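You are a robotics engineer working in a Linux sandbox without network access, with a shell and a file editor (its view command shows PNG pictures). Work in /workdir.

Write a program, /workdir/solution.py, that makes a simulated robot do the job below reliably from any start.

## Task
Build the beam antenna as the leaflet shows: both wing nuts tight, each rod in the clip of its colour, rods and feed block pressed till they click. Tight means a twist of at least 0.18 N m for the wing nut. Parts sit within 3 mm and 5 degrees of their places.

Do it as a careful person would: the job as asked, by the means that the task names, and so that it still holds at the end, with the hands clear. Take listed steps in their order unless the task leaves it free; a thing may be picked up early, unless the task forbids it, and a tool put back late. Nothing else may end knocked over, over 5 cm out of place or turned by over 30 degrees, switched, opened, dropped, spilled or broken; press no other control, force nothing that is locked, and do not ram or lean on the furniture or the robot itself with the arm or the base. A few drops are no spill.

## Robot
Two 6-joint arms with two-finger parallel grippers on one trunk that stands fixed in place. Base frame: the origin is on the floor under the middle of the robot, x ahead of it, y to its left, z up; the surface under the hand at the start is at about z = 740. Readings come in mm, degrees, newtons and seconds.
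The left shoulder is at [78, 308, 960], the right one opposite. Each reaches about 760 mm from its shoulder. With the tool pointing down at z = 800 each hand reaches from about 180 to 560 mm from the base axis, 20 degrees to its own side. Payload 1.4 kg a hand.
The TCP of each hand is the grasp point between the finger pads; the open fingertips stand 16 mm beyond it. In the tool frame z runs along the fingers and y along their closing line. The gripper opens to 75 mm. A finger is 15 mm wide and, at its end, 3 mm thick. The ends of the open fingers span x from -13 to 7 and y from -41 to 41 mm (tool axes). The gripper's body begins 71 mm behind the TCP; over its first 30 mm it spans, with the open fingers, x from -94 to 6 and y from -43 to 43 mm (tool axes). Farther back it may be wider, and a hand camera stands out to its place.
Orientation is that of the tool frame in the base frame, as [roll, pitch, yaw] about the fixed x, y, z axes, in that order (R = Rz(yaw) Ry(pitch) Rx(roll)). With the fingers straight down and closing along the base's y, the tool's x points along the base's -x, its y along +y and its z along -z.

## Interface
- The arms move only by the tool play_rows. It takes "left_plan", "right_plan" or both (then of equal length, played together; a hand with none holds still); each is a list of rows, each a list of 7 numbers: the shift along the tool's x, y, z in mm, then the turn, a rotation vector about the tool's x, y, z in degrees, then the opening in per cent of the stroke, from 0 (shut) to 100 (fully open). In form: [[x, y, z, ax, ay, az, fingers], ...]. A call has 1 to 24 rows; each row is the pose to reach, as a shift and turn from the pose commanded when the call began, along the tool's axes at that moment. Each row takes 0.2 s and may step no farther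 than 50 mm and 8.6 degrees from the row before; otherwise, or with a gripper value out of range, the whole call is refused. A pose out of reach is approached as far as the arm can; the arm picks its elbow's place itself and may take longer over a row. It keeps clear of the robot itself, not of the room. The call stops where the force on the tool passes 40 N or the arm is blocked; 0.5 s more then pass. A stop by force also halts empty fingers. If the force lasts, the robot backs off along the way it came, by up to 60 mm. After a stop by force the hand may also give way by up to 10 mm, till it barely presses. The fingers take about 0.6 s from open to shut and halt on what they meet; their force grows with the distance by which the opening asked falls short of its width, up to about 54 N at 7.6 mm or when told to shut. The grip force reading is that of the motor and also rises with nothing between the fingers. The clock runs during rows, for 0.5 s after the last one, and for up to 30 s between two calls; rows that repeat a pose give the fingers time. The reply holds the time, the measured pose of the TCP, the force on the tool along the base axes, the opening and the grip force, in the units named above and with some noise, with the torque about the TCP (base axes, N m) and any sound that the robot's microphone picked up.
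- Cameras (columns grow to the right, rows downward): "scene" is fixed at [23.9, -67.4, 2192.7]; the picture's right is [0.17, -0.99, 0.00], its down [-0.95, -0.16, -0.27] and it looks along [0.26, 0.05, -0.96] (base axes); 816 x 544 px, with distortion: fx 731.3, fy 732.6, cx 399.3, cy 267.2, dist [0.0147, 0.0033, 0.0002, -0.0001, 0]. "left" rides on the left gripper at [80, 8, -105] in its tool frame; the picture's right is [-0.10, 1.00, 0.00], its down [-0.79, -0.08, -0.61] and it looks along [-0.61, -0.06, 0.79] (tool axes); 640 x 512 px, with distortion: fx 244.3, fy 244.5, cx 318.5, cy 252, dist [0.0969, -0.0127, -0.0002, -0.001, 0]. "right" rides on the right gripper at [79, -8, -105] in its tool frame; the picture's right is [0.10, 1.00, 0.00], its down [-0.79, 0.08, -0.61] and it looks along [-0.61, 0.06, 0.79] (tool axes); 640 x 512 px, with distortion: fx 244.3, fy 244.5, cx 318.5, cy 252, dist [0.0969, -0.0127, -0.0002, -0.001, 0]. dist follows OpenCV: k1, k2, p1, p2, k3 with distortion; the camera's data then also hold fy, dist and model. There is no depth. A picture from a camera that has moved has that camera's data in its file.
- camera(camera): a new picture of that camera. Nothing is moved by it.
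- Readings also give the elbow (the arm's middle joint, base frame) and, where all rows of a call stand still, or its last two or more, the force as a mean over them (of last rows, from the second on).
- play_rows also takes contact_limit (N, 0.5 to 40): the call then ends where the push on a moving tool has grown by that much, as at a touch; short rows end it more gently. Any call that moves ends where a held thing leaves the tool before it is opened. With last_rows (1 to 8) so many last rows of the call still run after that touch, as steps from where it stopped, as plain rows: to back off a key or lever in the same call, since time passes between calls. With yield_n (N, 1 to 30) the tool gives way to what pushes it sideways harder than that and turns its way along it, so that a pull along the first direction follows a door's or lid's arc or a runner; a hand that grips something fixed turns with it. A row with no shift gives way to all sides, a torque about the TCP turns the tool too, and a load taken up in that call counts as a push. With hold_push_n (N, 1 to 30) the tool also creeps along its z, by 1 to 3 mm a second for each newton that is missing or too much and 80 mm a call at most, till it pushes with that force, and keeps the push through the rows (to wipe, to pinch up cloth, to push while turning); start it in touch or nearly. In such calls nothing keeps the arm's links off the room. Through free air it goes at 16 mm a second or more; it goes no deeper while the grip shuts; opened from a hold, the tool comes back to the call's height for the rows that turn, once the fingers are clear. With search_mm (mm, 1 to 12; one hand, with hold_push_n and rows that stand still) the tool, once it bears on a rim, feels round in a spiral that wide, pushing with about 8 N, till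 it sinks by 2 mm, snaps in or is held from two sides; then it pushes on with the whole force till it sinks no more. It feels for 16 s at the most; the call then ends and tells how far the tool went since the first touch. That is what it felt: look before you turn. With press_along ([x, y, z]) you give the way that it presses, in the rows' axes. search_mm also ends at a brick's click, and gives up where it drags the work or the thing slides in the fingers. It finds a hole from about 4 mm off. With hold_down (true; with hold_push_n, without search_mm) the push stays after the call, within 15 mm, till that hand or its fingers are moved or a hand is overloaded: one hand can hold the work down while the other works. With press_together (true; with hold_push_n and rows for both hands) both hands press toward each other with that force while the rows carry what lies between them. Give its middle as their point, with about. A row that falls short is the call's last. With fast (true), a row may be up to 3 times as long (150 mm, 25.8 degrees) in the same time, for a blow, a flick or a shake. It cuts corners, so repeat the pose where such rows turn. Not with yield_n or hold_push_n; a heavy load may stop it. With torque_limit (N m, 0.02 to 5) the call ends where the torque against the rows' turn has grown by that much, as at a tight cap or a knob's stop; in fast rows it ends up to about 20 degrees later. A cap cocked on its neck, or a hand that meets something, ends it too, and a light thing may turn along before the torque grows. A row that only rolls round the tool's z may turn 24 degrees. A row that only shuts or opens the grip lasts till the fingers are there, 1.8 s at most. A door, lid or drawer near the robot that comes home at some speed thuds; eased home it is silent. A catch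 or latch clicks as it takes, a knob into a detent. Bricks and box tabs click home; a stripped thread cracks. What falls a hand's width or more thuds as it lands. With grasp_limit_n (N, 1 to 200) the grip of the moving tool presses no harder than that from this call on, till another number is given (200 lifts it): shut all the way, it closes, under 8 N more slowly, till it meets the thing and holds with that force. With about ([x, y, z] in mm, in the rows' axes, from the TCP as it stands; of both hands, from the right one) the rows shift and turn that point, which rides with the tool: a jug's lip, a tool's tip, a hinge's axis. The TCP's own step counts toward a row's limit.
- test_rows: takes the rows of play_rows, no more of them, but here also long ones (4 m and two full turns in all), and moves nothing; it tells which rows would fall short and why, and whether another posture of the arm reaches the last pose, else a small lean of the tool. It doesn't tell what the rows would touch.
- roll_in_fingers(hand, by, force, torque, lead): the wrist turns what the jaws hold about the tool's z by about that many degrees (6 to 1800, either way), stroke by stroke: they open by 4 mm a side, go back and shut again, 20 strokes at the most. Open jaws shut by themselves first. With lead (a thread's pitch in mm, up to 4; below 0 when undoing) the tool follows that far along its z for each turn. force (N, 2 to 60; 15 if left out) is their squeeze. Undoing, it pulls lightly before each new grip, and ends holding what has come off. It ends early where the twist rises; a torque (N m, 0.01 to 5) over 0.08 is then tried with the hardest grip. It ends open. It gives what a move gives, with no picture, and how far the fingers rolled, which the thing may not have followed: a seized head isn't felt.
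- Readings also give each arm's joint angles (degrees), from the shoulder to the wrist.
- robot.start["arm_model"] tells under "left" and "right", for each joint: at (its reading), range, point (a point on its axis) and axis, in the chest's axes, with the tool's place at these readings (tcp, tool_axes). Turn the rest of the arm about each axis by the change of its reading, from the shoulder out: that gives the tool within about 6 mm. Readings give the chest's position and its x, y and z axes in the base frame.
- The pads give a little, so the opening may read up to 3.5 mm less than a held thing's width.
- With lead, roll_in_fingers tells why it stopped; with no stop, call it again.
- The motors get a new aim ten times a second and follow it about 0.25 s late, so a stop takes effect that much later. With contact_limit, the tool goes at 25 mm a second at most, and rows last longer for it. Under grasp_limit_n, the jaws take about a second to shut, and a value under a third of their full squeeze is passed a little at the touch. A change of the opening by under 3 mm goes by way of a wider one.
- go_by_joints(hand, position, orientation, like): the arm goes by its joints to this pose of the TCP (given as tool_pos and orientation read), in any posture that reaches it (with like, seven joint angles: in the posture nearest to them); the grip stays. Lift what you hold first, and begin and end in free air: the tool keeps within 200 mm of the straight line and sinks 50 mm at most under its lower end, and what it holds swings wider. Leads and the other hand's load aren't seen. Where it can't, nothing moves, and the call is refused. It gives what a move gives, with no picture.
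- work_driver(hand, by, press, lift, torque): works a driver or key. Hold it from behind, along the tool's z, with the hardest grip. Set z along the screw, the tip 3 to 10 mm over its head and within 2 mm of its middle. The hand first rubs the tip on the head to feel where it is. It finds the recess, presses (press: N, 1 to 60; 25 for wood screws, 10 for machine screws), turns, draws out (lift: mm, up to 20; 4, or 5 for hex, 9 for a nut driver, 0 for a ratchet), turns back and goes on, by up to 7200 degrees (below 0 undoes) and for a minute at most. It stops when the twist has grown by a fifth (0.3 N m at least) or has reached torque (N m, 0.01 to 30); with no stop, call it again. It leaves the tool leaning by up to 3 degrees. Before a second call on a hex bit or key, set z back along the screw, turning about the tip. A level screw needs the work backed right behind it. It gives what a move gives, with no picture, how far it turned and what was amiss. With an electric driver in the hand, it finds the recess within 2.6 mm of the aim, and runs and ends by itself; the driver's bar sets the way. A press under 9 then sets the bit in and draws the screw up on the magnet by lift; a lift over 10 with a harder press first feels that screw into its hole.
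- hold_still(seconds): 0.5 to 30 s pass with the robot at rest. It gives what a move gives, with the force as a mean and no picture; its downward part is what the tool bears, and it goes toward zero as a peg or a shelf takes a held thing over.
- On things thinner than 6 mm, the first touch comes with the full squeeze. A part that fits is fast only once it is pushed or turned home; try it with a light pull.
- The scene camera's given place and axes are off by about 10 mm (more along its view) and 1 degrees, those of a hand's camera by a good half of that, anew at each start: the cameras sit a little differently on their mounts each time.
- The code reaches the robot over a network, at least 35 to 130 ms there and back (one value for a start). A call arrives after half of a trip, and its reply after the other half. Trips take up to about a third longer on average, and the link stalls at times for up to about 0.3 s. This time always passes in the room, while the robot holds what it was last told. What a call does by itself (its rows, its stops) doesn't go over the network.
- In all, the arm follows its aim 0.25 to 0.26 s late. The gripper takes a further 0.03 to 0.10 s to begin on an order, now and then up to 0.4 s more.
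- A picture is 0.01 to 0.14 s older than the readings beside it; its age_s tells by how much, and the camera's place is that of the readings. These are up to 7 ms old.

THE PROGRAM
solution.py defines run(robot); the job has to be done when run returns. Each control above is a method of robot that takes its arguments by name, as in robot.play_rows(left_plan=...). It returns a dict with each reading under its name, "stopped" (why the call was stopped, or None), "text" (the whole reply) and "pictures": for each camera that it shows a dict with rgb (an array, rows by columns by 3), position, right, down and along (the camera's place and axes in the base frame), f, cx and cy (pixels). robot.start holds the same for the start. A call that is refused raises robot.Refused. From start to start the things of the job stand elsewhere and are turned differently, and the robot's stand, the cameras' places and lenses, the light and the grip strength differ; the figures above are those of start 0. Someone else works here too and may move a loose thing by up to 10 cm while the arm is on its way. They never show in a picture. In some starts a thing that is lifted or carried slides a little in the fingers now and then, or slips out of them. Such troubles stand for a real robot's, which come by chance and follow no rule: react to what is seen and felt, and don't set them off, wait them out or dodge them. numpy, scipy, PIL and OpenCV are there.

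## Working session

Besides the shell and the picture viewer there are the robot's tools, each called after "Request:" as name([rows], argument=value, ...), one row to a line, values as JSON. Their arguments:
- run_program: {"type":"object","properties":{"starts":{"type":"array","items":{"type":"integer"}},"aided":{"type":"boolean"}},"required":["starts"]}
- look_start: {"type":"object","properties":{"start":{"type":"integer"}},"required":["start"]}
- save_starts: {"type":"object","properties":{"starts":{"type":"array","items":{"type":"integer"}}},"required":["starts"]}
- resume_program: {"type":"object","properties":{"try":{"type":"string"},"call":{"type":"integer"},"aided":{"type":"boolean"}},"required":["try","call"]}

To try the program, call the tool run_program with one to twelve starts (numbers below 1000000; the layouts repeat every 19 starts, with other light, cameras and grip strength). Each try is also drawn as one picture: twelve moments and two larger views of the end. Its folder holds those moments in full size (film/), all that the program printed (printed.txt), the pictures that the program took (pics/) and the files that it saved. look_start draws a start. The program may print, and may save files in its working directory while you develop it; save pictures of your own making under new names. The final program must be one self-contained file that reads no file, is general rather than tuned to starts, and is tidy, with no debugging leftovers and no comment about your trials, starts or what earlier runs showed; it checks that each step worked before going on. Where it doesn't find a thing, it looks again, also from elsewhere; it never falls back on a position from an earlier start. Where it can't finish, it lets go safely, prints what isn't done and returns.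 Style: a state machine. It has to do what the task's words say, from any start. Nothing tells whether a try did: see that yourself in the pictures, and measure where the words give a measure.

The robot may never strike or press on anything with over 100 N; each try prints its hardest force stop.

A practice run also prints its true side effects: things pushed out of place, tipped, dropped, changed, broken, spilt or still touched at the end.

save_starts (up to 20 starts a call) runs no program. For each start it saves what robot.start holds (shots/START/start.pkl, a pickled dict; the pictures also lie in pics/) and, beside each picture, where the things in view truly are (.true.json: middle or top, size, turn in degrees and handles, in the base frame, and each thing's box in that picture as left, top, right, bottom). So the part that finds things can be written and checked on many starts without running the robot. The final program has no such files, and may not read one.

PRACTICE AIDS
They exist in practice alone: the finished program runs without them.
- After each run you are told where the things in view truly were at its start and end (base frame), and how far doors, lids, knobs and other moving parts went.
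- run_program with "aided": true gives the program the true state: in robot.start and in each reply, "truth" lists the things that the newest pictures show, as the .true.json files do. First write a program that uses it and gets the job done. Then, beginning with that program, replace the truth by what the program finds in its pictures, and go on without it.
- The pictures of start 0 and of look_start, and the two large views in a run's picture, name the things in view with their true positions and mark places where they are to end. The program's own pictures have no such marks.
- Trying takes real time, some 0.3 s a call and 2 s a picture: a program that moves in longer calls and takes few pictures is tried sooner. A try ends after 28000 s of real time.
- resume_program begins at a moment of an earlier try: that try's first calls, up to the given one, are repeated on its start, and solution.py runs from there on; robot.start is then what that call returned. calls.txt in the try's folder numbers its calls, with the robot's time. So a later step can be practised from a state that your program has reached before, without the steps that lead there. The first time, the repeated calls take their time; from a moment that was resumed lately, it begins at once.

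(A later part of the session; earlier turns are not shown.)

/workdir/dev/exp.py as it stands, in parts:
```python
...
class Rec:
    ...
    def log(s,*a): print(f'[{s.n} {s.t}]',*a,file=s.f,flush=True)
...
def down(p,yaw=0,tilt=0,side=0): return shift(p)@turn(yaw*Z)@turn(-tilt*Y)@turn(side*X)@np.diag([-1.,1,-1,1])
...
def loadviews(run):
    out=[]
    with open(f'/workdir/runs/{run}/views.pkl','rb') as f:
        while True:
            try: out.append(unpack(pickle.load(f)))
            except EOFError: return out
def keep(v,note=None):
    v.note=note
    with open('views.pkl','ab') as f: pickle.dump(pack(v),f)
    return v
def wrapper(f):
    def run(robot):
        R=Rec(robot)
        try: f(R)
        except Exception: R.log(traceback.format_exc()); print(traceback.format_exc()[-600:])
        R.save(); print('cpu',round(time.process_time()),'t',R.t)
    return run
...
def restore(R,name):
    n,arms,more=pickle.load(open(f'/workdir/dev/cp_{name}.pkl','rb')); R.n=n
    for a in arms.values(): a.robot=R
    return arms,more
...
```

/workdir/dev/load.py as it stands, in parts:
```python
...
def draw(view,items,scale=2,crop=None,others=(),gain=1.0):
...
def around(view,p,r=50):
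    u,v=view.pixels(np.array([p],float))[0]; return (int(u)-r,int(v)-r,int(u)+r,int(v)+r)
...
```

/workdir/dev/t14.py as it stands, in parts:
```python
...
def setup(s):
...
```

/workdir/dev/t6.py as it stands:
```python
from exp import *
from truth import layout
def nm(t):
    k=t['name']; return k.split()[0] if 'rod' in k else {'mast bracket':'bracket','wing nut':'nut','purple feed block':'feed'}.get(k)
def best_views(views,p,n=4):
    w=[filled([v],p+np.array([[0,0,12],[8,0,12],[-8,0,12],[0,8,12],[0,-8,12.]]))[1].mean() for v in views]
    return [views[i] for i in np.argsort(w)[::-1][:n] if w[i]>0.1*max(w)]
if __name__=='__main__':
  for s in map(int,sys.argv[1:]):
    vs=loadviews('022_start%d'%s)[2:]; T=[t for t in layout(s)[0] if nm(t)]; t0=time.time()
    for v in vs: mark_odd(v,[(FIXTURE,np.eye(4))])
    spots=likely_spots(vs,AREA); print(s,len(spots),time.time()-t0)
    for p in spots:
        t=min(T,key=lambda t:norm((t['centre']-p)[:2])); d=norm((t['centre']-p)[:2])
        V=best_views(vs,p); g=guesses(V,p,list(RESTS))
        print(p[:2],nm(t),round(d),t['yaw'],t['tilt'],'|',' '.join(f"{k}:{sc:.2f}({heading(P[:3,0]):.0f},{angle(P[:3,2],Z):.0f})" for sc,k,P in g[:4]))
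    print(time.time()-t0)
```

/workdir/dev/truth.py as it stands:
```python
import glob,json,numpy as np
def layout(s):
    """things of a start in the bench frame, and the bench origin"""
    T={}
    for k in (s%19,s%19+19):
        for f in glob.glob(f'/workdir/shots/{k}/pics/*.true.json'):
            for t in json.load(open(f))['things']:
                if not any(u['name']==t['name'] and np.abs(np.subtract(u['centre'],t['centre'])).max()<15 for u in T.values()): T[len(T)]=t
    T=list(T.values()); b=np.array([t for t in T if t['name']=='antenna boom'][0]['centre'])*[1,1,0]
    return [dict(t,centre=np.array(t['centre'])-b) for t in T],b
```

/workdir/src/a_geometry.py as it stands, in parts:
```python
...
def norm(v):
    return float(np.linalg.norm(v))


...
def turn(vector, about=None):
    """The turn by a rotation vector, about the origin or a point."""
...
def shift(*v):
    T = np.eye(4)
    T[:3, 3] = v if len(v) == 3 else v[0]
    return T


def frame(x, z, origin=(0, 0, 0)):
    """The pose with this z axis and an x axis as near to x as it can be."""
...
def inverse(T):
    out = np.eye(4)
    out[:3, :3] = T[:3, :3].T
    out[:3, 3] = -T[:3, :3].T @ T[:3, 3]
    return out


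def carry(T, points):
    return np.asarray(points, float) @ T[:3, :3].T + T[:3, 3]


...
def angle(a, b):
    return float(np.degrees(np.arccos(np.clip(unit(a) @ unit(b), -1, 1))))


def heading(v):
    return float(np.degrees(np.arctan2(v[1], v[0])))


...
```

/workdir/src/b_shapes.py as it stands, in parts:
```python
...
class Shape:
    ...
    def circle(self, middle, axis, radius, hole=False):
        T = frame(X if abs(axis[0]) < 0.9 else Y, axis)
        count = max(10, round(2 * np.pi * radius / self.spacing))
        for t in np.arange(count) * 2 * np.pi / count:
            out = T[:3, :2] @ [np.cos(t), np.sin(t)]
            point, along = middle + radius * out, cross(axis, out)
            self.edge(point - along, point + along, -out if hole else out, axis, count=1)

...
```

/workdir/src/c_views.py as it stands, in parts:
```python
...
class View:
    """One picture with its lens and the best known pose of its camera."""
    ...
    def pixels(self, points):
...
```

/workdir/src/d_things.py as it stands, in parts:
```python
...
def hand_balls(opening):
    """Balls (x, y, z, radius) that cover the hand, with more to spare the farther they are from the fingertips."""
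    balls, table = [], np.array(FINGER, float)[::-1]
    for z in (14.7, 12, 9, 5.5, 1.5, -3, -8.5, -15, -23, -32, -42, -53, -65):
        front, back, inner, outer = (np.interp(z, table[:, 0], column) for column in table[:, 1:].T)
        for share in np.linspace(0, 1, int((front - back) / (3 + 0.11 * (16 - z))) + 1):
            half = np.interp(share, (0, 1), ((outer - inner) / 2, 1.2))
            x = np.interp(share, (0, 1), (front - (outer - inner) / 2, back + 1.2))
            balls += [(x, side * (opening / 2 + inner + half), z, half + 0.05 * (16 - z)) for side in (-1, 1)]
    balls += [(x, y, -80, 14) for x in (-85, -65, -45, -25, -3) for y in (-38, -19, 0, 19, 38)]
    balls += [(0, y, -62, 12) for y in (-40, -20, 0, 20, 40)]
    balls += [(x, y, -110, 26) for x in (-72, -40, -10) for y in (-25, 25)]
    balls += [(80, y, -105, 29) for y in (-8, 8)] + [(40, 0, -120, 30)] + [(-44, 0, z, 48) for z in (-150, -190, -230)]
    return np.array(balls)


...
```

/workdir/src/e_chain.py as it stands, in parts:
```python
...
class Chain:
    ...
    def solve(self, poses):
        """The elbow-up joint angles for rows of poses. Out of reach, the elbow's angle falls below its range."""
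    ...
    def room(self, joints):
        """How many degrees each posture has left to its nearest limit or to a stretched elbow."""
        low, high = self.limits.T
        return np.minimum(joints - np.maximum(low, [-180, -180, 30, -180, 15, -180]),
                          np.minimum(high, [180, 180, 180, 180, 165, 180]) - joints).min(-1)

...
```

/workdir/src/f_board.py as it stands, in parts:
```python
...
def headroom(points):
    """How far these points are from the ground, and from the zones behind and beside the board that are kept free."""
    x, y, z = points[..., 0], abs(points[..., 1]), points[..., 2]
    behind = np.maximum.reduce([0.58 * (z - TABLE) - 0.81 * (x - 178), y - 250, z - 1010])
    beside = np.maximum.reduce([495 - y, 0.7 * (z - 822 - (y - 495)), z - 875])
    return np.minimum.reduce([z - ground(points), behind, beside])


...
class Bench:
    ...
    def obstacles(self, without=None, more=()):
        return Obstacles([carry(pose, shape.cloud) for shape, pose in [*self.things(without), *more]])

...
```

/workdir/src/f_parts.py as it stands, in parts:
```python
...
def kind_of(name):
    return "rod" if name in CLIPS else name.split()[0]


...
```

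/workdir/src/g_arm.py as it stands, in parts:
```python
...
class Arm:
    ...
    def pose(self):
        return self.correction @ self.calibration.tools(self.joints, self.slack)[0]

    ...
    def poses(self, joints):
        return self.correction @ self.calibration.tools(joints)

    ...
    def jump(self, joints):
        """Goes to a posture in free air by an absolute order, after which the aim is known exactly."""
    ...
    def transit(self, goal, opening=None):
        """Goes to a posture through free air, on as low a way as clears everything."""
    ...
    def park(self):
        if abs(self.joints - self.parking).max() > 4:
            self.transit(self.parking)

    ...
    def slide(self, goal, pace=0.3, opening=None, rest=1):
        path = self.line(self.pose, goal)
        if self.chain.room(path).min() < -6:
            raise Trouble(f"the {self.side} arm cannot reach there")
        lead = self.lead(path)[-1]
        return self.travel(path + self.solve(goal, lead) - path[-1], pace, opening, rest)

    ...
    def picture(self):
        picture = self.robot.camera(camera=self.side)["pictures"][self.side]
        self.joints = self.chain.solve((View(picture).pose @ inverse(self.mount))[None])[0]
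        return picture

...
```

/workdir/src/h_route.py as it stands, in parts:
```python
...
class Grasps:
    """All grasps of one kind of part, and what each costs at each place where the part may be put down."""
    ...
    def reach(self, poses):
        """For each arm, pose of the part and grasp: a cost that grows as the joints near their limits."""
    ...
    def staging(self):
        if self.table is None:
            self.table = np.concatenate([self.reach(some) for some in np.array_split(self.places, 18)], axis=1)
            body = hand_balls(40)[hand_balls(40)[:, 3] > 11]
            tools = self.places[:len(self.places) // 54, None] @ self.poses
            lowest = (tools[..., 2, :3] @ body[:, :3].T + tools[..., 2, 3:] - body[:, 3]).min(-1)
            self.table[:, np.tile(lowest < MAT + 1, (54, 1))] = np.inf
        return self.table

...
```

View /workdir/runs/018_start0/film.png

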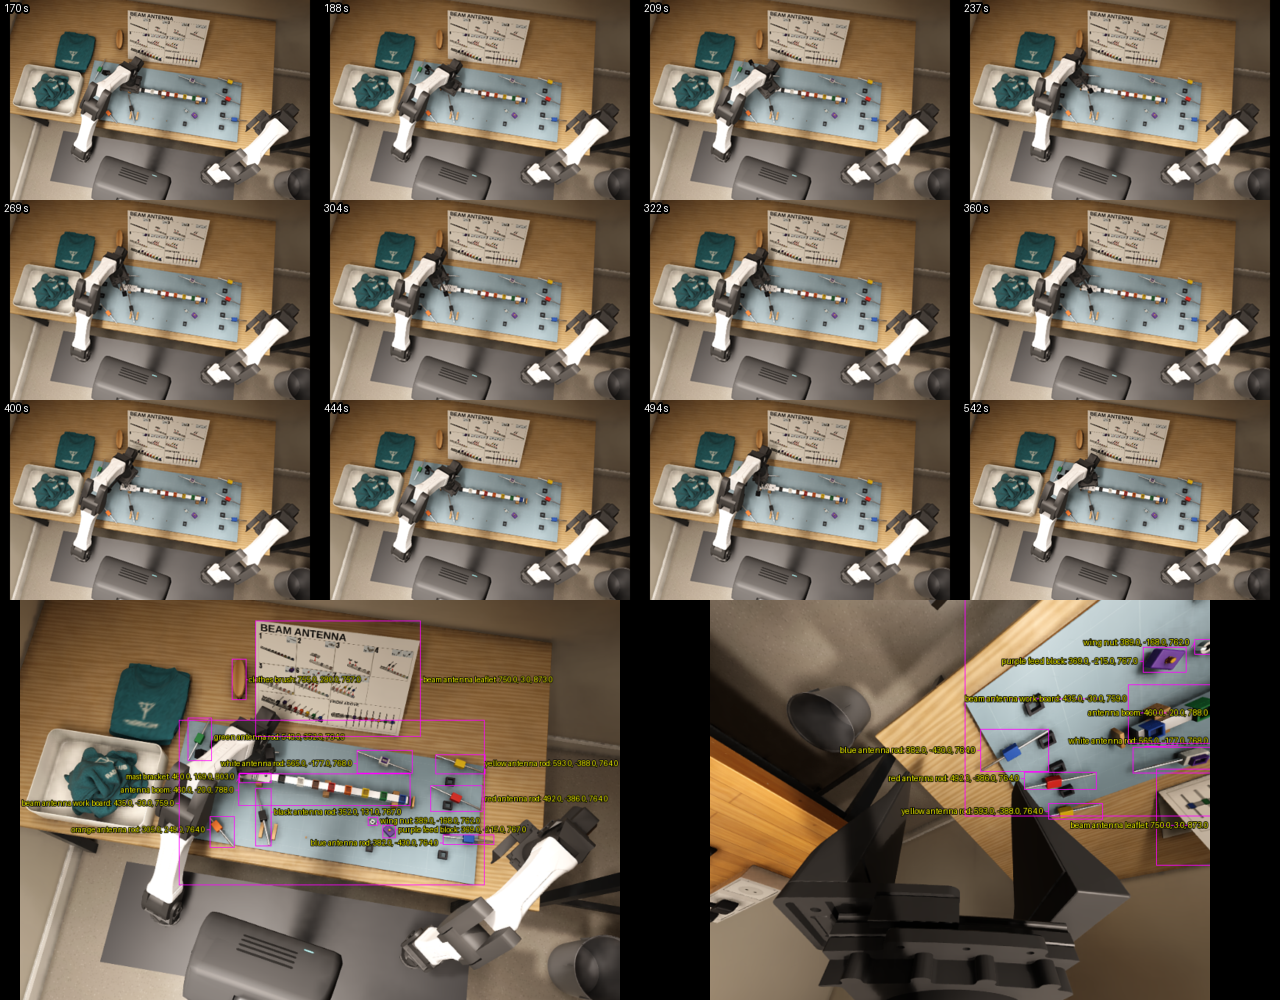

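```bash
cd /workdir; cat solution.py; cat > dev/e12.py <<'EOF'
from exp import *
def main(R):
    arms,m=restore(R,'survey0'); bench=m['bench']; l,r=arms['left'],arms['right']
    # right camera looks at the left hand
    T=down([-120,60,960],-30); l.transit(l.solve(T)[0])
    for k,(p,yaw,tilt,roll) in enumerate((([-170,-110,1000],45,55,0),([-150,-100,960],45,70,0))):
        best=None
        for az in range(30,121,10):
          for el in range(-30,50,10):
            for ro in range(-180,180,20):
                cam=frame(turn(ro*X)[:3,:3]@Y,X); cam=turn(az*Z)@turn(el*Y)@cam
                target=carry(l.pose,[60,0,-90]); cam=shift(target-cam[:3,2]*270)@cam; P=cam@inverse(r.calibration.mount)
                rm=r.room(P)[0]
                if rm>8 and P[2,3]>900 and norm(P[:3,3]-l.pose[:3,3])>170:
                    c=abs(el)+abs(az-70)*.3
                    if best is None or c<best[0]: best=c,P,az,el,ro
        R.log(best); r.transit(r.solve(best[1])[0]); break
    for yaw in (-30,20,70,-80,-130):
        l.transit(l.solve(down([-120,60,960],yaw))[0]) if l.room(down([-120,60,960],yaw))[0]>3 else None
        v=View(r.picture()); v.pose=r.pose@r.calibration.mount; v.tool=l.pose; keep(v,yaw)
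    r.park()
    # touch the mat with the camera
    for tilt,yaw,roll in ((52,-20,0),(65,-20,0),(80,-20,0),(60,-20,25),(60,-20,-25)):
        O=down([0,0,0],yaw,tilt)@turn(roll*Z); T=shift(np.array([-105,45,MAT+42])-carry(O,[80,8,-105]))@O
        T=shift(0,0,max(0,MAT+40-T[2,3]))@T
        if l.room(T)[0]<0: R.log('no room',tilt,l.solve(T)); continue
        q=l.solve(shift(0,0,60)@T)[0]; l.jump(q); l.slide(T,.3,rest=2); R.log('start',l.force,carry(l.pose,[80,8,-105]))
        for i in range(14):
            try: l.slide(shift(0,0,-2.5*(i+1))@T,.1,rest=1)
            except Trouble as e: R.log(e); break
            R.log(tilt,roll,carry(l.pose,[80,8,-105])-MAT*Z,round(l.pose[2,3]-MAT),round(carry(T,[80,8,-105])[2]-MAT-2.5*(i+1),1),l.force,l.torque)
            if carry(l.pose,[80,8,-105])[2]-(carry(T,[80,8,-105])[2]-2.5*(i+1))>6: break
        l.slide(shift(0,0,50)@T,.4)
run=wrapper(main)
EOF
cat > solution.py <<'EOF'
import sys; sys.path.insert(0,'/workdir/dev')
from e12 import run
EOF
python - <<'EOF'
import sys; sys.path.insert(0,'/workdir/dev')
from truth import *
for t in layout(0)[0]: print(t['name'],t['centre'])
EOF
```

```text
import sys
sys.path.insert(0,'/workdir/dev')
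from e11 import run
mast bracket [-111.  -31.  758.]
black antenna rod [-110.  161.  768.]
white antenna rod [ 105. -147.  768.]
brown antenna rod [ 76. 227. 764.]
red antenna rod [  32. -356.  764.]
orange antenna rod [-155.  279.  764.]
yellow antenna rod [ 133. -358.  764.]
green antenna rod [ 87. 382. 764.]
blue antenna rod [ -78. -400.  764.]
purple feed block [ -91. -185.  767.]
wing nut [ 72.  58. 762.]
wing nut [ -71. -138.  762.]
teal t-shirt [-81. 615. 778.]
laundry basket [-85. 620. 780.]
antenna boom [  0.   0. 782.]
beam antenna work board [-25.   0. 759.]
```

```bash
cd /workdir; sed -i 's/((52,-20,0),(65,-20,0),(80,-20,0),(60,-20,25),(60,-20,-25))/((50,-46,0),(65,-46,0),(80,-46,0),(62,-46,25),(62,-46,-25))/; s/np.array(\[-105,45,MAT+42\])/np.array([-160,78,MAT+42])/; s/^    r.park()$/    r.park(); l.grip(5)/' dev/e12.py; grep -n "tilt,yaw" dev/e12.py
```

```text
23:    for tilt,yaw,roll in ((50,-46,0),(65,-46,0),(80,-46,0),(62,-46,25),(62,-46,-25)):
```

Request:
resume_program(try="022_start0", call=28)

```text
start 0: the program ran to its end; ended at 201 s after 97 calls; force stops 0; side effects: none; picture: runs/023_start0/film.png
truly, at the start (base frame, mm): mast bracket middle [349.0, -61.0, 758.0], turned 78.0 degrees; black antenna rod middle [350.0, 131.0, 768.0], turned 112.0 degrees; white antenna rod middle [565.0, -177.0, 768.0], turned 167.0 degrees; brown antenna rod middle [536.0, 197.0, 764.0], turned 5.0 degrees; red antenna rod middle [492.0, -386.0, 764.0], turned -18.0 degrees; orange antenna rod middle [305.0, 249.0, 764.0], turned 140.0 degrees; yellow antenna rod middle [593.0, -388.0, 764.0], turned 168.0 degrees; green antenna rod middle [547.0, 352.0, 764.0], turned -104.0 degrees; blue antenna rod middle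 [382.0, -430.0, 764.0], turned -177.0 degrees; purple feed block middle [369.0, -215.0, 767.0], turned 140.0 degrees; wing nut middle [532.0, 28.0, 762.0], turned 104.0 degrees; wing nut middle [389.0, -168.0, 762.0], turned 59.0 degrees; teal t-shirt middle [379.0, 585.0, 778.0], its own corners (two of the hem, then the upper outer ends) [[388.0, 707.0, 746.0], [369.0, 559.0, 745.0], [436.0, 579.0, 745.0], [403.0, 623.0, 750.0]], the middle of its top edge [405.0, 628.0, 770.0], 18% lying open; laundry basket middle [375.0, 590.0, 780.0], turned -90.0 degrees; antenna boom middle [460.0, -30.0, 782.0], turned -90.0 degrees; beam antenna work board middle [435.0, -30.0, 759.0], turned -90.0 degrees
truly, at the end (base frame, mm): mast bracket middle [349.0, -61.0, 758.0], turned 78.0 degrees; black antenna rod middle [350.0, 131.0, 768.0], turned 112.0 degrees; white antenna rod middle [565.0, -177.0, 768.0], turned 167.0 degrees; brown antenna rod middle [536.0, 197.0, 764.0], turned 5.0 degrees; red antenna rod middle [492.0, -386.0, 764.0], turned -18.0 degrees; orange antenna rod middle [305.0, 249.0, 764.0], turned 140.0 degrees; yellow antenna rod middle [593.0, -388.0, 764.0], turned 168.0 degrees; green antenna rod middle [547.0, 352.0, 764.0], turned -104.0 degrees; blue antenna rod middle [382.0, -430.0, 764.0], turned -177.0 degrees; purple feed block middle [369.0, -215.0, 767.0], turned 140.0 degrees; wing nut middle [532.0, 28.0, 762.0], turned 104.0 degrees; wing nut middle [389.0, -168.0, 762.0], turned 59.0 degrees; antenna boom middle [460.0, -30.0, 782.0], turned -90.0 degrees; beam antenna work board middle [435.0, -30.0, 759.0], turned -90.0 degrees; beam antenna leaflet middle [750.0, 3.0, 873.0], turned -89.0 degrees
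cpu 3 t 200.9
```

```bash
cd /workdir; cut -c1-150 runs/023_start0/log.txt | tail -n +5 | awk 'NR%1==0' | head -80; cd dev; python - <<'EOF'
from exp import *
vs=loadviews('023_start0'); ims=[]
for v in vs:
    c=carry(v.tool,[30,0,-80]); im=draw(v,[],3.2,around(v,c,100),gain=1.6)
    x0,y0,_,_=around(v,c,100)
    for p in ([80,8,-105],[0,0,0],[0,0,-105]):
        u=((v.pixels(carry(v.tool,[p]))[0]-[x0,y0]+.5)*3.2).astype(int); cv2.circle(im,tuple(map(int,u)),3,(0,0,255),-1)
    ims.append(im)
while len(ims)%3: ims.append(ims[0]*0)
cv2.imwrite('/workdir/v/cam.png',np.vstack([np.hstack(ims[i:i+3]) for i in range(0,len(ims),3)]))
EOF
```

```text
[45 85.9] start [ 1.1 -0.9  1.6] [-162.46   78.75  797.08]
[46 87.3] 50 0 [-160.82   78.84   42.42] 35 43.7 [-0.1  0.5 -0.1] [ 0.03  0.03 -0.03]
[47 88.6] 50 0 [-160.05   77.82   39.63] 33 41.2 [0.1 0.7 0.8] [ 0.01 -0.01  0.  ]
[48 90.0] 50 0 [-160.63   79.33   36.56] 29 38.7 [-0.5  0.4  0.7] [ 0.01  0.   -0.01]
[49 91.4] 50 0 [-161.01   79.63   33.96] 27 36.2 [0.5 0.1 0.6] [ 0.01 -0.01 -0.01]
[50 92.7] 50 0 [-160.71   77.85   31.94] 25 33.7 [-0.4  1.1  1.2] [0.02 0.02 0.  ]
[51 94.1] 50 0 [-160.5    78.87   29.8 ] 23 31.2 [ 0.2 -0.1  0.2] [-0.01  0.04 -0.03]
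[52 95.5] 50 0 [-161.52   80.38   26.08] 18 28.7 [-0.1 -0.2  0.3] [-0.03  0.01  0.  ]
[53 96.8] 50 0 [-162.03   80.1    25.1 ] 17 26.2 [ 1.1 -0.9 -1.2] [0.   0.01 0.01]
[54 98.2] 50 0 [-160.67   78.17   23.56] 17 23.7 [-1.   0.   0.8] [-0.01 -0.04  0.02]
[55 99.6] 50 0 [-159.4    77.85   20.13] 14 21.2 [-1.4  1.4 -0.3] [0.02 0.02 0.  ]
[56 100.9] 50 0 [-160.22   77.96   18.47] 12 18.7 [ 0.1 -0.1  1. ] [ 0.01 -0.02  0.  ]
[57 102.3] 50 0 [-159.15   76.67   16.66] 12 16.2 [ 0.2 -0.3  1.4] [0.05 0.   0.02]
[58 103.7] 50 0 [-158.86   76.35   15.43] 11 13.7 [-0.7  1.3  2.6] [ 0.04  0.   -0.02]
[59 105.2] 50 0 [-157.12   74.39   13.61] 11 11.2 [0.3 0.6 3.7] [ 0.03  0.01 -0.03]
[62 110.5] start [-0.1  0.6  1.1] [-162.02   80.42  790.89]
[63 111.8] 65 0 [-161.66   80.64   36.18] 63 39.5 [ 1.  -0.9  0.9] [ 0.03 -0.01  0.01]
[64 113.2] 65 0 [-160.68   78.82   35.45] 62 37.0 [-0.4  0.6  1.4] [ 0.02 -0.03 -0.02]
[65 114.5] 65 0 [-160.38   79.1    32.26] 59 34.5 [-1.1  0.4  0.8] [0.05 0.06 0.03]
[66 115.9] 65 0 [-160.38   78.53   28.81] 56 32.0 [ 0.3 -0.1  0.7] [ 0.03 -0.04  0.01]
[67 117.3] 65 0 [-160.64   78.79   29.01] 56 29.5 [-0.5 -0.3 -1.8] [0.05 0.01 0.02]
[68 118.6] 65 0 [-160.94   78.92   27.43] 55 27.0 [ 1.1  0.1 -0.4] [ 0.02 -0.02 -0.02]
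[69 120.0] 65 0 [-160.76   80.1    24.28] 51 24.5 [-1.1  0.9  1. ] [ 0.   -0.01 -0.03]
[70 121.4] 65 0 [-161.57   79.05   21.03] 48 22.0 [ 0.2  0.4 -0.1] [ 0.03 -0.01 -0.05]
[71 122.7] 65 0 [-161.39   79.53   18.86] 46 19.5 [-0.6  0.7  0.9] [-0.01  0.01  0.04]
[72 124.1] 65 0 [-161.06   79.1    16.84] 44 17.0 [-0.5  1.1  1.2] [0.03 0.   0.02]
[73 125.5] 65 0 [-161.11   78.63   12.43] 40 14.5 [-0.4  0.1  1.9] [-0.03  0.02  0.02]
[74 126.8] 65 0 [-161.29   78.8    10.68] 38 12.0 [-1.4  2.1  4.2] [ 0.49  0.41 -0.01]
[75 128.4] 65 0 [-161.61   79.1    10.51] 37 9.5 [-2.7  2.8  5.4] [0.65 0.63 0.01]
[76 129.7] 65 0 [-161.56   78.7    10.22] 37 7.0 [-2.9  4.3  8.6] [ 1.19  1.08 -0.19]
[79 134.9] start [-0.6  0.6  0.7] [-160.8    77.68  792.69]
[80 136.5] 80 0 [-160.3    80.8    37.82] 97 39.5 [-1.2 -0.2  0.4] [0.03 0.02 0.  ]
[81 137.9] 80 0 [-160.78   81.32   34.16] 93 37.0 [ 0.3  0.  -0.2] [-0.01  0.04 -0.02]
[82 139.2] 80 0 [-160.55   80.19   32.88] 92 34.5 [-1.4 -0.7  0.3] [ 0.04 -0.05 -0.02]
[83 140.6] 80 0 [-159.93   79.43   31.23] 91 32.0 [-1.4  0.3  1.6] [0.03 0.01 0.02]
[84 142.0] 80 0 [-160.4    80.     28.72] 88 29.5 [-0.5  0.8  0.4] [ 0.03  0.01 -0.03]
[85 143.3] 80 0 [-159.56   80.3    25.28] 85 27.0 [-0.3  1.2  0.7] [0.02 0.02 0.01]
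[86 144.7] 80 0 [-160.09   79.13   24.38] 84 24.5 [-0.1  0.5  1.1] [0.04 0.01 0.02]
[87 146.0] 80 0 [-161.07   79.14   21.8 ] 81 22.0 [-0.7  0.7  1. ] [ 0.   -0.01  0.01]
[88 147.4] 80 0 [-161.35   78.51   20.34] 79 19.5 [-0.6  0.1  1.3] [ 0.01  0.02 -0.03]
[89 148.8] 80 0 [-157.34   78.1    20.5 ] 80 17.0 [-0.4  0.2  0.1] [-0.03  0.01 -0.01]
[90 149.8] the left arm stopped: out of reach
[93 155.2] start [-0.8  2.1  0.4] [-161.05   79.89  792.59]
[94 156.6] 62 25 [-160.03   80.45   37.46] 48 39.5 [-2.   0.1  1.1] [0.04 0.04 0.  ]
[95 157.9] 62 25 [-160.52   79.96   35.56] 46 37.0 [ 0.3  2.  -0.6] [ 0.02  0.01 -0.03]
[96 159.3] 62 25 [-161.     79.3    33.22] 44 34.5 [-0.6  1.5  0.2] [-0.02  0.    0.  ]
[97 160.7] 62 25 [-161.32   79.8    29.6 ] 40 32.0 [-0.2 -0.2  0.9] [0.   0.03 0.  ]
[98 162.0] 62 25 [-159.55   78.99   28.58] 39 29.5 [-0.2  0.4 -1.3] [-0.01  0.01 -0.02]
[99 163.4] 62 25 [-159.77   78.51   27.04] 38 27.0 [0.5 0.8 1.2] [0.   0.01 0.  ]
[100 164.8] 62 25 [-161.09   79.78   21.56] 32 24.5 [ 0.5 -0.6  1.1] [ 0.03  0.   -0.01]
[101 166.1] 62 25 [-159.71   77.07   20.41] 32 22.0 [-0.2 -0.6  0.7] [-0.01 -0.01  0.01]
[102 167.5] 62 25 [-160.69   78.76   17.18] 28 19.5 [-0.7 -0.4  1.1] [-0.01  0.03 -0.04]
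[103 168.9] 62 25 [-161.16   79.55   14.57] 25 17.0 [-0.1 -0.4  0.7] [ 0.05  0.06 -0.03]
[104 170.2] 62 25 [-160.07   78.4    13.63] 24 14.5 [0.1 1.1 0.5] [-0.01  0.03  0.04]
[105 171.6] 62 25 [-161.39   79.28   10.61] 21 12.0 [0.3 0.  2.6] [0.33 0.2  0.04]
[106 173.0] 62 25 [-160.75   79.75   10.5 ] 21 9.5 [-3.2 -0.3  5.8] [0.72 0.5  0.39]
[107 174.3] 62 25 [-160.08   78.77   10.92] 22 7.0 [-1.1  3.4  5.2] [0.67 0.39 0.06]
[110 179.7] start [ 0.4 -0.2  1.1] [-162.38   79.59  794.11]
[111 181.0] 62 -25 [-163.11   80.03   38.5 ] 54 39.5 [-0.9  0.1 -0.1] [0.04 0.   0.05]
[112 182.4] 62 -25 [-161.24   80.97   36.11] 52 37.0 [-1.5  0.3  0.6] [0.02 0.01 0.03]
[113 183.7] 62 -25 [-161.1    79.37   33.64] 50 34.5 [0.3 1.1 1.6] [ 0.04  0.   -0.02]
[114 185.1] 62 -25 [-161.17   79.22   30.89] 47 32.0 [-0.8  0.8  1.2] [0.02 0.   0.03]
[115 186.5] 62 -25 [-161.56   79.71   27.1 ] 43 29.5 [1.1 0.  1. ] [ 0.01  0.05 -0.01]
[116 187.8] 62 -25 [-162.9    80.14   24.63] 40 27.0 [-0.1 -0.1  0. ] [0.   0.02 0.  ]
[117 189.2] 62 -25 [-161.3    79.61   21.9 ] 38 24.5 [0.1 1.4 0.8] [-0.03  0.02 -0.02]
[118 190.6] 62 -25 [-160.61   78.63   20.54] 37 22.0 [-0.9  0.1  1.4] [0.05 0.04 0.  ]
[119 191.9] 62 -25 [-161.83   79.86   17.34] 33 19.5 [-0.1 -0.8  0.8] [0.03 0.02 0.02]
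[120 193.3] 62 -25 [-160.52   79.1    15.22] 32 17.0 [-1.3  0.4 -0.1] [ 0.02  0.02 -0.03]
[121 194.7] 62 -25 [-162.03   77.65   13.34] 30 14.5 [-0.5  1.1  0.4] [ 0.02 -0.02  0.02]
[122 196.0] 62 -25 [-160.11   78.41   10.84] 28 12.0 [-1.4  0.3  0.8] [-0.04  0.01 -0.01]
[123 197.4] 62 -25 [-161.1    79.38    8.3 ] 25 9.5 [0.5 2.8 8.3] [ 1.03  1.17 -0.36]
[124 198.8] 62 -25 [-160.55   79.04    8.82] 26 7.0 [-1.1  1.2  2.4] [ 0.15  0.19 -0.04]
```

View /workdir/v/cam.png

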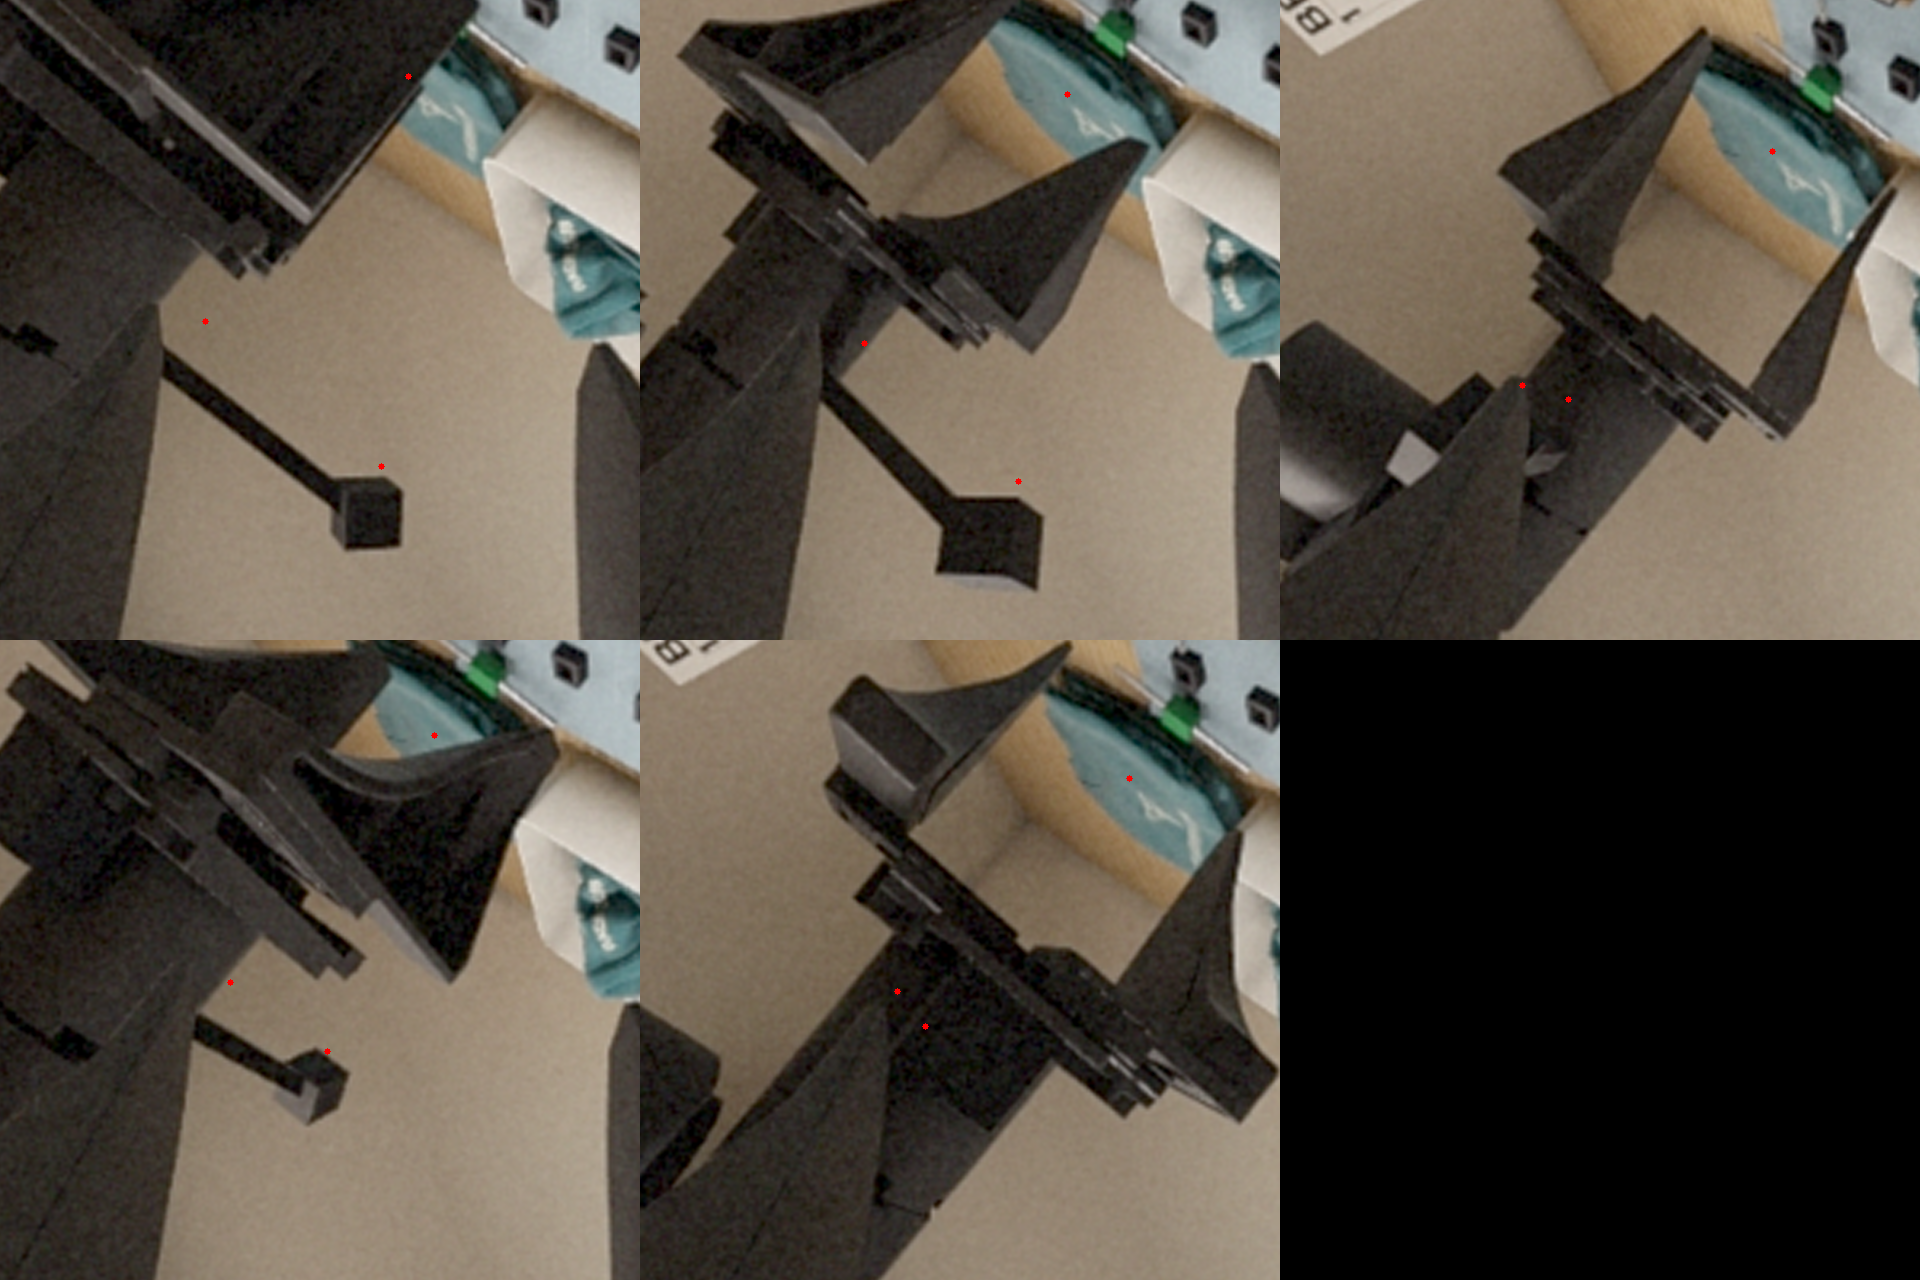

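```bash
cd /workdir; python - <<'EOF'
import re
s=open('src/d_things.py').read()
old=s[s.index("    balls += [(x, y, -80, 14)"):s.index("    return np.array(balls)")]
new='''    balls += [(x, y, -83, 15) for x in (-84, -64, -44, -24, -4) for y in (-33, -16, 0, 16, 33)]
    balls += [(0, y, -62, 11) for y in (-36, -18, 0, 18, 36)]
    balls += [(85, y, -112, 15) for y in (-8, 8)] + [(x, 0, -115, 11) for x in (5, 20, 35, 50, 65)]
    balls += [(-44, 0, z, radius) for z, radius in ((-115, 38), (-150, 42), (-190, 48), (-230, 48))]
'''
open('src/d_things.py','w').write(s.replace(old,new))
s=open('src/h_route.py').read()
s=s.replace("body = hand_balls(40)[hand_balls(40)[:, 3] > 11]","body = hand_balls(40)[hand_balls(40)[:, 3] > 10]")
open('src/h_route.py','w').write(s)
EOF
python dev/t15.py $(seq 0 18); python dev/t14.py $(seq 0 18) | grep -o "^[0-9]* [0-9]*\|[a-z]*:inf[^ ]*" | tr '\n' ' '
```

```text
0
1 brown:inf/0@[163. 317.]
2 orange:inf/0@[178. 332.]
3
4 nut 1:inf/0@[35. 43.]
5
6
7
8
9 nut 1:inf/0@[119.  58.]
10 nut 1:inf/0@[-203.   68.]
11
12 nut 2:inf/0@[ 44. 131.]
13
14
15 yellow:inf/0@[  74. -366.]
16 nut 2:inf/0@[85. 82.] brown:inf/0@[166. 320.]
17
18
0 2 1 2 bro:infl0/0!G 2 2 ora:infl0/0!G 3 2 4 2 nut:infl0/0!G 5 2 6 5 7 4 8 2 9 3 nut:infl0/0!G blu:infl0/0!G 10 3 nut:infl0/0!G 11 2 12 2 nut:infl0/0!G 13 2 bro:infl0/0!G 14 1 15 2 yel:infl0/0!G 16 1 nut:infl0/0!G bro:infl0/0!G ora:infl0/0!G 17 2 fee:infl0/0!G 18 3 gre:infl0/0!G 
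```

```bash
cd /workdir; cat > dev/t17.py <<'EOF'
from t14 import *
def why(bench,arms,n):
    gr=Grasps(kind_of(n),arms); P=bench.loose[n]; ob=bench.obstacles(n); c=gr.reach(P[None])[:,0]
    print(n,P[:3,3].round(),round(heading(P[:3,0])),[ (round(norm((a.base-P[:3,3])[:2])),round(heading(P[:3,3]-a.base))) for a in arms])
    for a,g in np.argwhere(np.isfinite(c))[:8]:
        T=P@gr.poses[g]; B=hand_balls(round(gr.widths[g]+12)); w=[]
        for lab,M in (('at',T),('back',T@shift(0,0,-32))):
            pts=carry(M,B[:,:3]); d,i=ob.tree.query(pts); d=d-B[:,3]; h=headroom(pts)-B[:,3]
            w.append(f"{lab}: obs {d.min():.1f} ball {B[d.argmin()].round()} at {ob.tree.data[i[d.argmin()]].round()} floor {h.min():.1f} {B[h.argmin(),:3].round()}")
        print('  ',arms[a].side[0],g//72,gr.angles[g],round(float(c[a,g]),1),'tilt',round(angle(T[:3,2],-Z)),*w)
if __name__=='__main__':
  for s,n in ((1,'brown'),(2,'orange'),(4,'nut 1'),(9,'nut 1'),(10,'nut 1'),(12,'nut 2'),(15,'yellow'),(16,'nut 2'),(16,'brown')):
    bench,arms=setup(s); print(s,end=' '); why(bench,arms,n)
EOF
python dev/t17.py
```

```text
1 brown [163. 317. 740.] -15 [(673, -10), (823, 36)]
   l 1 -50 0.8 tilt 50 at: obs -10.3 ball [  85.   -8. -112.   15.] at [ 19. 347. 780.] floor 11.6 [  85.   -8. -112.] back: obs 4.6 ball [  85.   -8. -112.   15.] at [  1. 351. 780.] floor 26.0 [  4. -21.  15.]
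   l 2 -50 1.1 tilt 50 at: obs -12.9 ball [  85.   -8. -112.   15.] at [ 10. 351. 777.] floor 6.7 [  4. -22.   9.] back: obs 7.8 ball [  85.   -8. -112.   15.] at [  1. 351. 780.] floor 24.3 [  4. -21.  15.]
   l 3 -50 1.1 tilt 50 at: obs -13.8 ball [  85.   -8. -112.   15.] at [  8. 351. 765.] floor -6.1 [  4. -22.  12.] back: obs 4.1 ball [  85.   -8. -112.   15.] at [  1. 351. 780.] floor 13.1 [  4. -21.  15.]
2 orange [178. 332. 749.] -42 [(645, -13), (774, 36)]
   l 1 -140 0.9 tilt 52 at: obs 11.0 ball [  85.   -8. -112.   15.] at [ 45. 404. 767.] floor -0.3 [  85.    8. -112.] back: obs 4.7 ball [  85.   -8. -112.   15.] at [ 44. 406. 771.] floor 19.4 [  85.    8. -112.]
   l 2 -140 1.2 tilt 52 at: obs 0.2 ball [  85.   -8. -112.   15.] at [ 46. 406. 767.] floor -2.4 [  85.    8. -112.] back: obs 7.1 ball [  85.   -8. -112.   15.] at [ 42. 407. 771.] floor 17.3 [  85.   -8. -112.]
   l 3 -140 1.2 tilt 52 at: obs 4.0 ball [  85.   -8. -112.   15.] at [ 44. 406. 766.] floor -13.8 [  85.    8. -112.] back: obs 4.8 ball [  85.   -8. -112.   15.] at [ 40. 407. 769.] floor 5.9 [  85.   -8. -112.]
   l 3 -130 1.3 tilt 42 at: obs 4.0 ball [  85.   -8. -112.   15.] at [ 46. 406. 769.] floor -0.6 [ 4. 21. 15.] back: obs 22.2 ball [  85.   -8. -112.   15.] at [ 42. 407. 771.] floor 17.2 [  4. -22.   6.]
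4 nut 1 [ 35.  43. 752.] 115 [(607, -28), (620, 30)]
   l 0 -50 0.5 tilt 50 at: obs -7.0 ball [ -0.  31. -32.   9.] at [-10.  56. 794.] floor 9.5 [  4. -23.  15.] back: obs -1.1 ball [ 4. 24. 12.  2.] at [  0.  52. 786.] floor 30.1 [  4. -23.  15.]
   l 1 40 0.6 tilt 40 at: obs -5.9 ball [  2. -18. -23.   7.] at [  7.  59. 786.] floor 2.7 [  4. -13.  15.] back: obs -2.7 ball [  3. -15.  -3.   4.] at [  7.  69. 794.] floor 27.2 [  4. -13.  15.]
   l 1 50 0.8 tilt 50 at: obs -13.3 ball [  85.    8. -112.   15.] at [-21. 185. 777.] floor 2.7 [  4. -13.  15.] back: obs -2.9 ball [  4. -15.   2.   3.] at [  6.  71. 786.] floor 23.3 [  4. -13.  15.]
   r 0 -50 0.5 tilt 50 at: obs -7.0 ball [ -0.  31. -32.   9.] at [-10.  56. 794.] floor 9.5 [  4. -23.  15.] back: obs -1.1 ball [ 4. 24. 12.  2.] at [  0.  52. 786.] floor 30.1 [  4. -23.  15.]
   r 0 -40 0.3 tilt 40 at: obs -5.8 ball [  2.  28. -23.   7.] at [  1.  58. 794.] floor 9.5 [  4. -23.  15.] back: obs -1.8 ball [ 1. 24.  9.  2.] at [  3.  55. 794.] floor 34.0 [  4. -23.  15.]
9 nut 1 [119.  58. 752.] -37 [(611, -21), (683, 34)]
   l 1 -50 0.8 tilt 50 at: obs -12.6 ball [  85.   -8. -112.   15.] at [-10. 145. 777.] floor 2.7 [  4. -13.  15.] back: obs -1.5 ball [  85.    8. -112.   15.] at [-10. 172. 786.] floor 23.3 [  4. -13.  15.]
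   l 1 -40 0.6 tilt 40 at: obs -6.6 ball [  85.    8. -112.   15.] at [  2. 158. 797.] floor 2.7 [  4. -13.  15.] back: obs 14.9 ball [  85.    8. -112.   15.] at [ -2. 162. 797.] floor 27.2 [  4. -13.  15.]
   r 0 50 1.0 tilt 50 at: obs -3.2 ball [  85.    8. -112.   15.] at [ 10. -59. 783.] floor 9.5 [  4. -23.  15.] back: obs -6.1 ball [  85.    8. -112.   15.] at [  7. -77. 794.] floor 30.1 [  4. -23.  15.]
10 nut 1 [-203.   68.  750.] 122 [(289, -47), (435, 63)]
   l 0 70 0.7 tilt 45 at: obs 52.3 ball [-16. -23.   2.   2.] at [-145.   35.  760.] floor -3.5 [ 4. 23. 15.] back: obs 71.5 ball [ -4. -23.  15.   1.] at [-145.   35.  760.] floor 19.0 [ 4. 23. 15.]
   l 0 80 0.3 tilt 35 at: obs 49.5 ball [-20. -24.  -3.   2.] at [-145.   35.  760.] floor -3.2 [ 4. 23. 15.] back: obs 68.1 ball [ -4. -23.  15.   1.] at [-145.   35.  760.] floor 22.9 [ 4. 23. 15.]
   l 0 90 0.1 tilt 25 at: obs 46.3 ball [-25. -24.  -8.   2.] at [-145.   35.  760.] floor -3.9 [ -9. -23.   9.] back: obs 64.0 ball [ -9. -23.   9.   2.] at [-145.   35.  760.] floor 26.1 [ 4. 23. 15.]
   l 0 100 0.0 tilt 15 at: obs 42.6 ball [-30. -24. -15.   3.] at [-144.   37.  760.] floor -8.6 [ -6. -23.  12.] back: obs 59.0 ball [-12. -23.   6.   2.] at [-145.   35.  760.] floor 28.6 [ 4. 23. 15.]
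   l 0 110 0.0 tilt 5 at: obs 38.3 ball [-30. -24. -15.   3.] at [-144.   37.  760.] floor -9.7 [ -6. -23.  12.] back: obs 53.5 ball [-16. -23.   2.   2.] at [-145.   35.  760.] floor 28.9 [-12. -23.   6.]
   l 0 120 0.0 tilt 5 at: obs 29.5 ball [-50.  26. -42.   4.] at [-165.  117.  765.] floor -10.8 [ -6. -23.  12.] back: obs 47.8 ball [-20. -24.  -3.   2.] at [-144.   37.  760.] floor 18.7 [ -4. -23.  15.]
   l 0 130 0.0 tilt 15 at: obs 16.9 ball [-50.  26. -42.   4.] at [-165.  117.  765.] floor -11.9 [ -6. -23.  12.] back: obs 37.3 ball [-30.  24. -15.   3.] at [-165.  117.  765.] floor 17.2 [ -4. -23.  15.]
   l 0 140 0.1 tilt 25 at: obs 4.7 ball [-50.  26. -42.   4.] at [-165.  120.  765.] floor -11.5 [ -9. -23.   9.] back: obs 24.5 ball [-35.  25. -23.   3.] at [-165.  117.  765.] floor 14.9 [ -4. -23.  15.]
12 nut 2 [ 44. 131. 752.] 172 [(577, -31), (579, 31)]
   l 0 40 1.0 tilt 40 at: obs 0.5 ball [-32.  26. -32.   5.] at [ 21. 188. 777.] floor 9.4 [ -4. -23.  15.] back: obs 12.1 ball [-20.  24.  -3.   2.] at [ 21. 180. 777.] floor 33.9 [ -4. -23.  15.]
   l 0 50 0.9 tilt 50 at: obs -9.2 ball [-84.   0. -83.  15.] at [ 57. 258. 767.] floor -6.2 [-86. -26. -65.] back: obs -6.1 ball [-84.  16. -83.  15.] at [ 49. 282. 776.] floor 14.3 [-86. -26. -65.]
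   l 0 50 1.0 tilt 50 at: obs -7.8 ball [  85.   -8. -112.   15.] at [ 56. 282. 776.] floor 9.5 [  4. -23.  15.] back: obs 12.7 ball [  4. -24.   9.   2.] at [ 10. 165. 786.] floor 30.1 [  4. -23.  15.]
   l 1 30 0.5 tilt 30 at: obs 0.3 ball [ -0. -21. -32.   9.] at [ 10. 114. 794.] floor 2.6 [  4. -13.  15.] back: obs 3.5 ball [  3. -15.  -3.   4.] at [ 10. 121. 794.] floor 30.3 [  4. -13.  15.]
   l 1 40 0.6 tilt 40 at: obs -7.7 ball [ -0. -21. -32.   9.] at [ 10. 114. 794.] floor 2.7 [  4. -13.  15.] back: obs -2.8 ball [  3. -15.  -3.   4.] at [  7. 121. 794.] floor 27.2 [  4. -13.  15.]
   l 1 50 0.8 tilt 50 at: obs -9.0 ball [ -2.  23. -42.  12.] at [  2. 161. 797.] floor 2.7 [  4. -13.  15.] back: obs -3.8 ball [  3. -16.  -8.   4.] at [ -3. 122. 792.] floor 23.3 [  4. -13.  15.]
   r 0 -50 0.5 tilt 50 at: obs -10.0 ball [  85.    8. -112.   15.] at [ 10. -17. 783.] floor 9.5 [  4. -23.  15.] back: obs -1.3 ball [  85.    8. -112.   15.] at [ 10. -31. 794.] floor 30.1 [  4. -23.  15.]
   r 0 -40 0.3 tilt 40 at: obs -4.3 ball [  2.  28. -23.   7.] at [ 10. 110. 794.] floor 9.5 [  4. -23.  15.] back: obs 3.1 ball [ 4. 24.  6.  3.] at [ 10. 107. 794.] floor 34.0 [  4. -23.  15.]
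15 yellow [  74. -366.  762.] 155 [(871, -53), (532, -10)]
   r 1 -70 0.7 tilt 20 at: obs 26.3 ball [-40. -23. -32.   4.] at [  -6. -428.  771.] floor -24.9 [-84.  33. -83.] back: obs 41.9 ball [-30. -22. -15.   3.] at [  -6. -428.  771.] floor -12.0 [-84.  33. -83.]
   r 1 -60 0.7 tilt 30 at: obs 18.0 ball [-42. -25. -42.   5.] at [  -6. -428.  771.] floor -31.3 [-84.  33. -83.] back: obs 31.6 ball [-30. -22. -15.   3.] at [  -6. -428.  771.] floor -36.6 [-84.  33. -83.]
   r 1 -50 1.0 tilt 40 at: obs 10.1 ball [-42. -28. -53.   9.] at [  -7. -429.  771.] floor -35.1 [ -44.    0. -190.] back: obs 22.9 ball [-35. -23. -23.   3.] at [  -7. -429.  771.] floor -53.2 [-84.  33. -83.]
   r 1 -50 1.1 tilt 40 at: obs 21.1 ball [-4. 21. 15.  1.] at [  69. -350.  764.] floor -29.1 [  85.   -8. -112.] back: obs 49.4 ball [ 4. 21. 15.  2.] at [  21. -350.  764.] floor -27.4 [  85.   -8. -112.]
   r 1 -40 1.0 tilt 50 at: obs 20.7 ball [-4. 21. 15.  1.] at [  69. -350.  764.] floor -32.3 [  85.   -8. -112.] back: obs 47.5 ball [ 4. 21. 15.  2.] at [  21. -350.  764.] floor -53.6 [  85.   -8. -112.]
   r 2 -70 1.2 tilt 20 at: obs 27.7 ball [  4. -21.  15.   2.] at [  69. -350.  764.] floor -13.5 [-84.  33. -83.] back: obs 51.4 ball [  4. -21.  15.   2.] at [  21. -350.  764.] floor 0.2 [-84.  33. -83.]
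   r 2 -60 1.1 tilt 30 at: obs 26.2 ball [-50. -24. -42.   4.] at [  -6. -428.  771.] floor -28.1 [-84.  33. -83.] back: obs 43.0 ball [-30. -22. -15.   3.] at [  -6. -428.  771.] floor -25.2 [-84.  33. -83.]
   r 2 -50 1.4 tilt 40 at: obs 17.9 ball [-50. -24. -42.   4.] at [  -7. -429.  771.] floor -33.1 [-84.  33. -83.] back: obs 32.3 ball [-30. -22. -15.   3.] at [  -6. -428.  771.] floor -49.4 [-84.  33. -83.]
16 nut 2 [ 85.  82. 752.] 164 [(681, -31), (637, 23)]
   l 1 50 0.8 tilt 50 at: obs -11.7 ball [  85.   -8. -112.   15.] at [-67. 118. 776.] floor 2.7 [  4. -13.  15.] back: obs 6.0 ball [  85.    8. -112.   15.] at [-81. 137. 776.] floor 23.3 [  4. -13.  15.]
   r 1 50 0.8 tilt 50 at: obs -11.7 ball [  85.   -8. -112.   15.] at [-67. 118. 776.] floor 2.7 [  4. -13.  15.] back: obs 6.0 ball [  85.    8. -112.   15.] at [-81. 137. 776.] floor 23.3 [  4. -13.  15.]
16 brown [166. 320. 740.] 3 [(675, -9), (827, 36)]
   l 1 -50 0.9 tilt 50 at: obs -8.8 ball [  85.    8. -112.   15.] at [ 19. 325. 780.] floor 11.6 [  85.   -8. -112.] back: obs 5.3 ball [  85.    8. -112.   15.] at [  1. 325. 780.] floor 27.4 [ 4. 22. 12.]
   l 2 -50 1.1 tilt 50 at: obs -12.8 ball [  85.    8. -112.   15.] at [ 11. 319. 775.] floor 9.9 [  85.   -8. -112.] back: obs 8.9 ball [  85.    8. -112.   15.] at [  1. 325. 780.] floor 24.3 [  4. -21.  15.]
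   l 3 -50 1.1 tilt 50 at: obs -10.7 ball [  85.   -8. -112.   15.] at [  9. 305. 770.] floor -1.3 [  85.   -8. -112.] back: obs 5.5 ball [  85.    8. -112.   15.] at [  1. 325. 780.] floor 13.1 [  4. -21.  15.]
```

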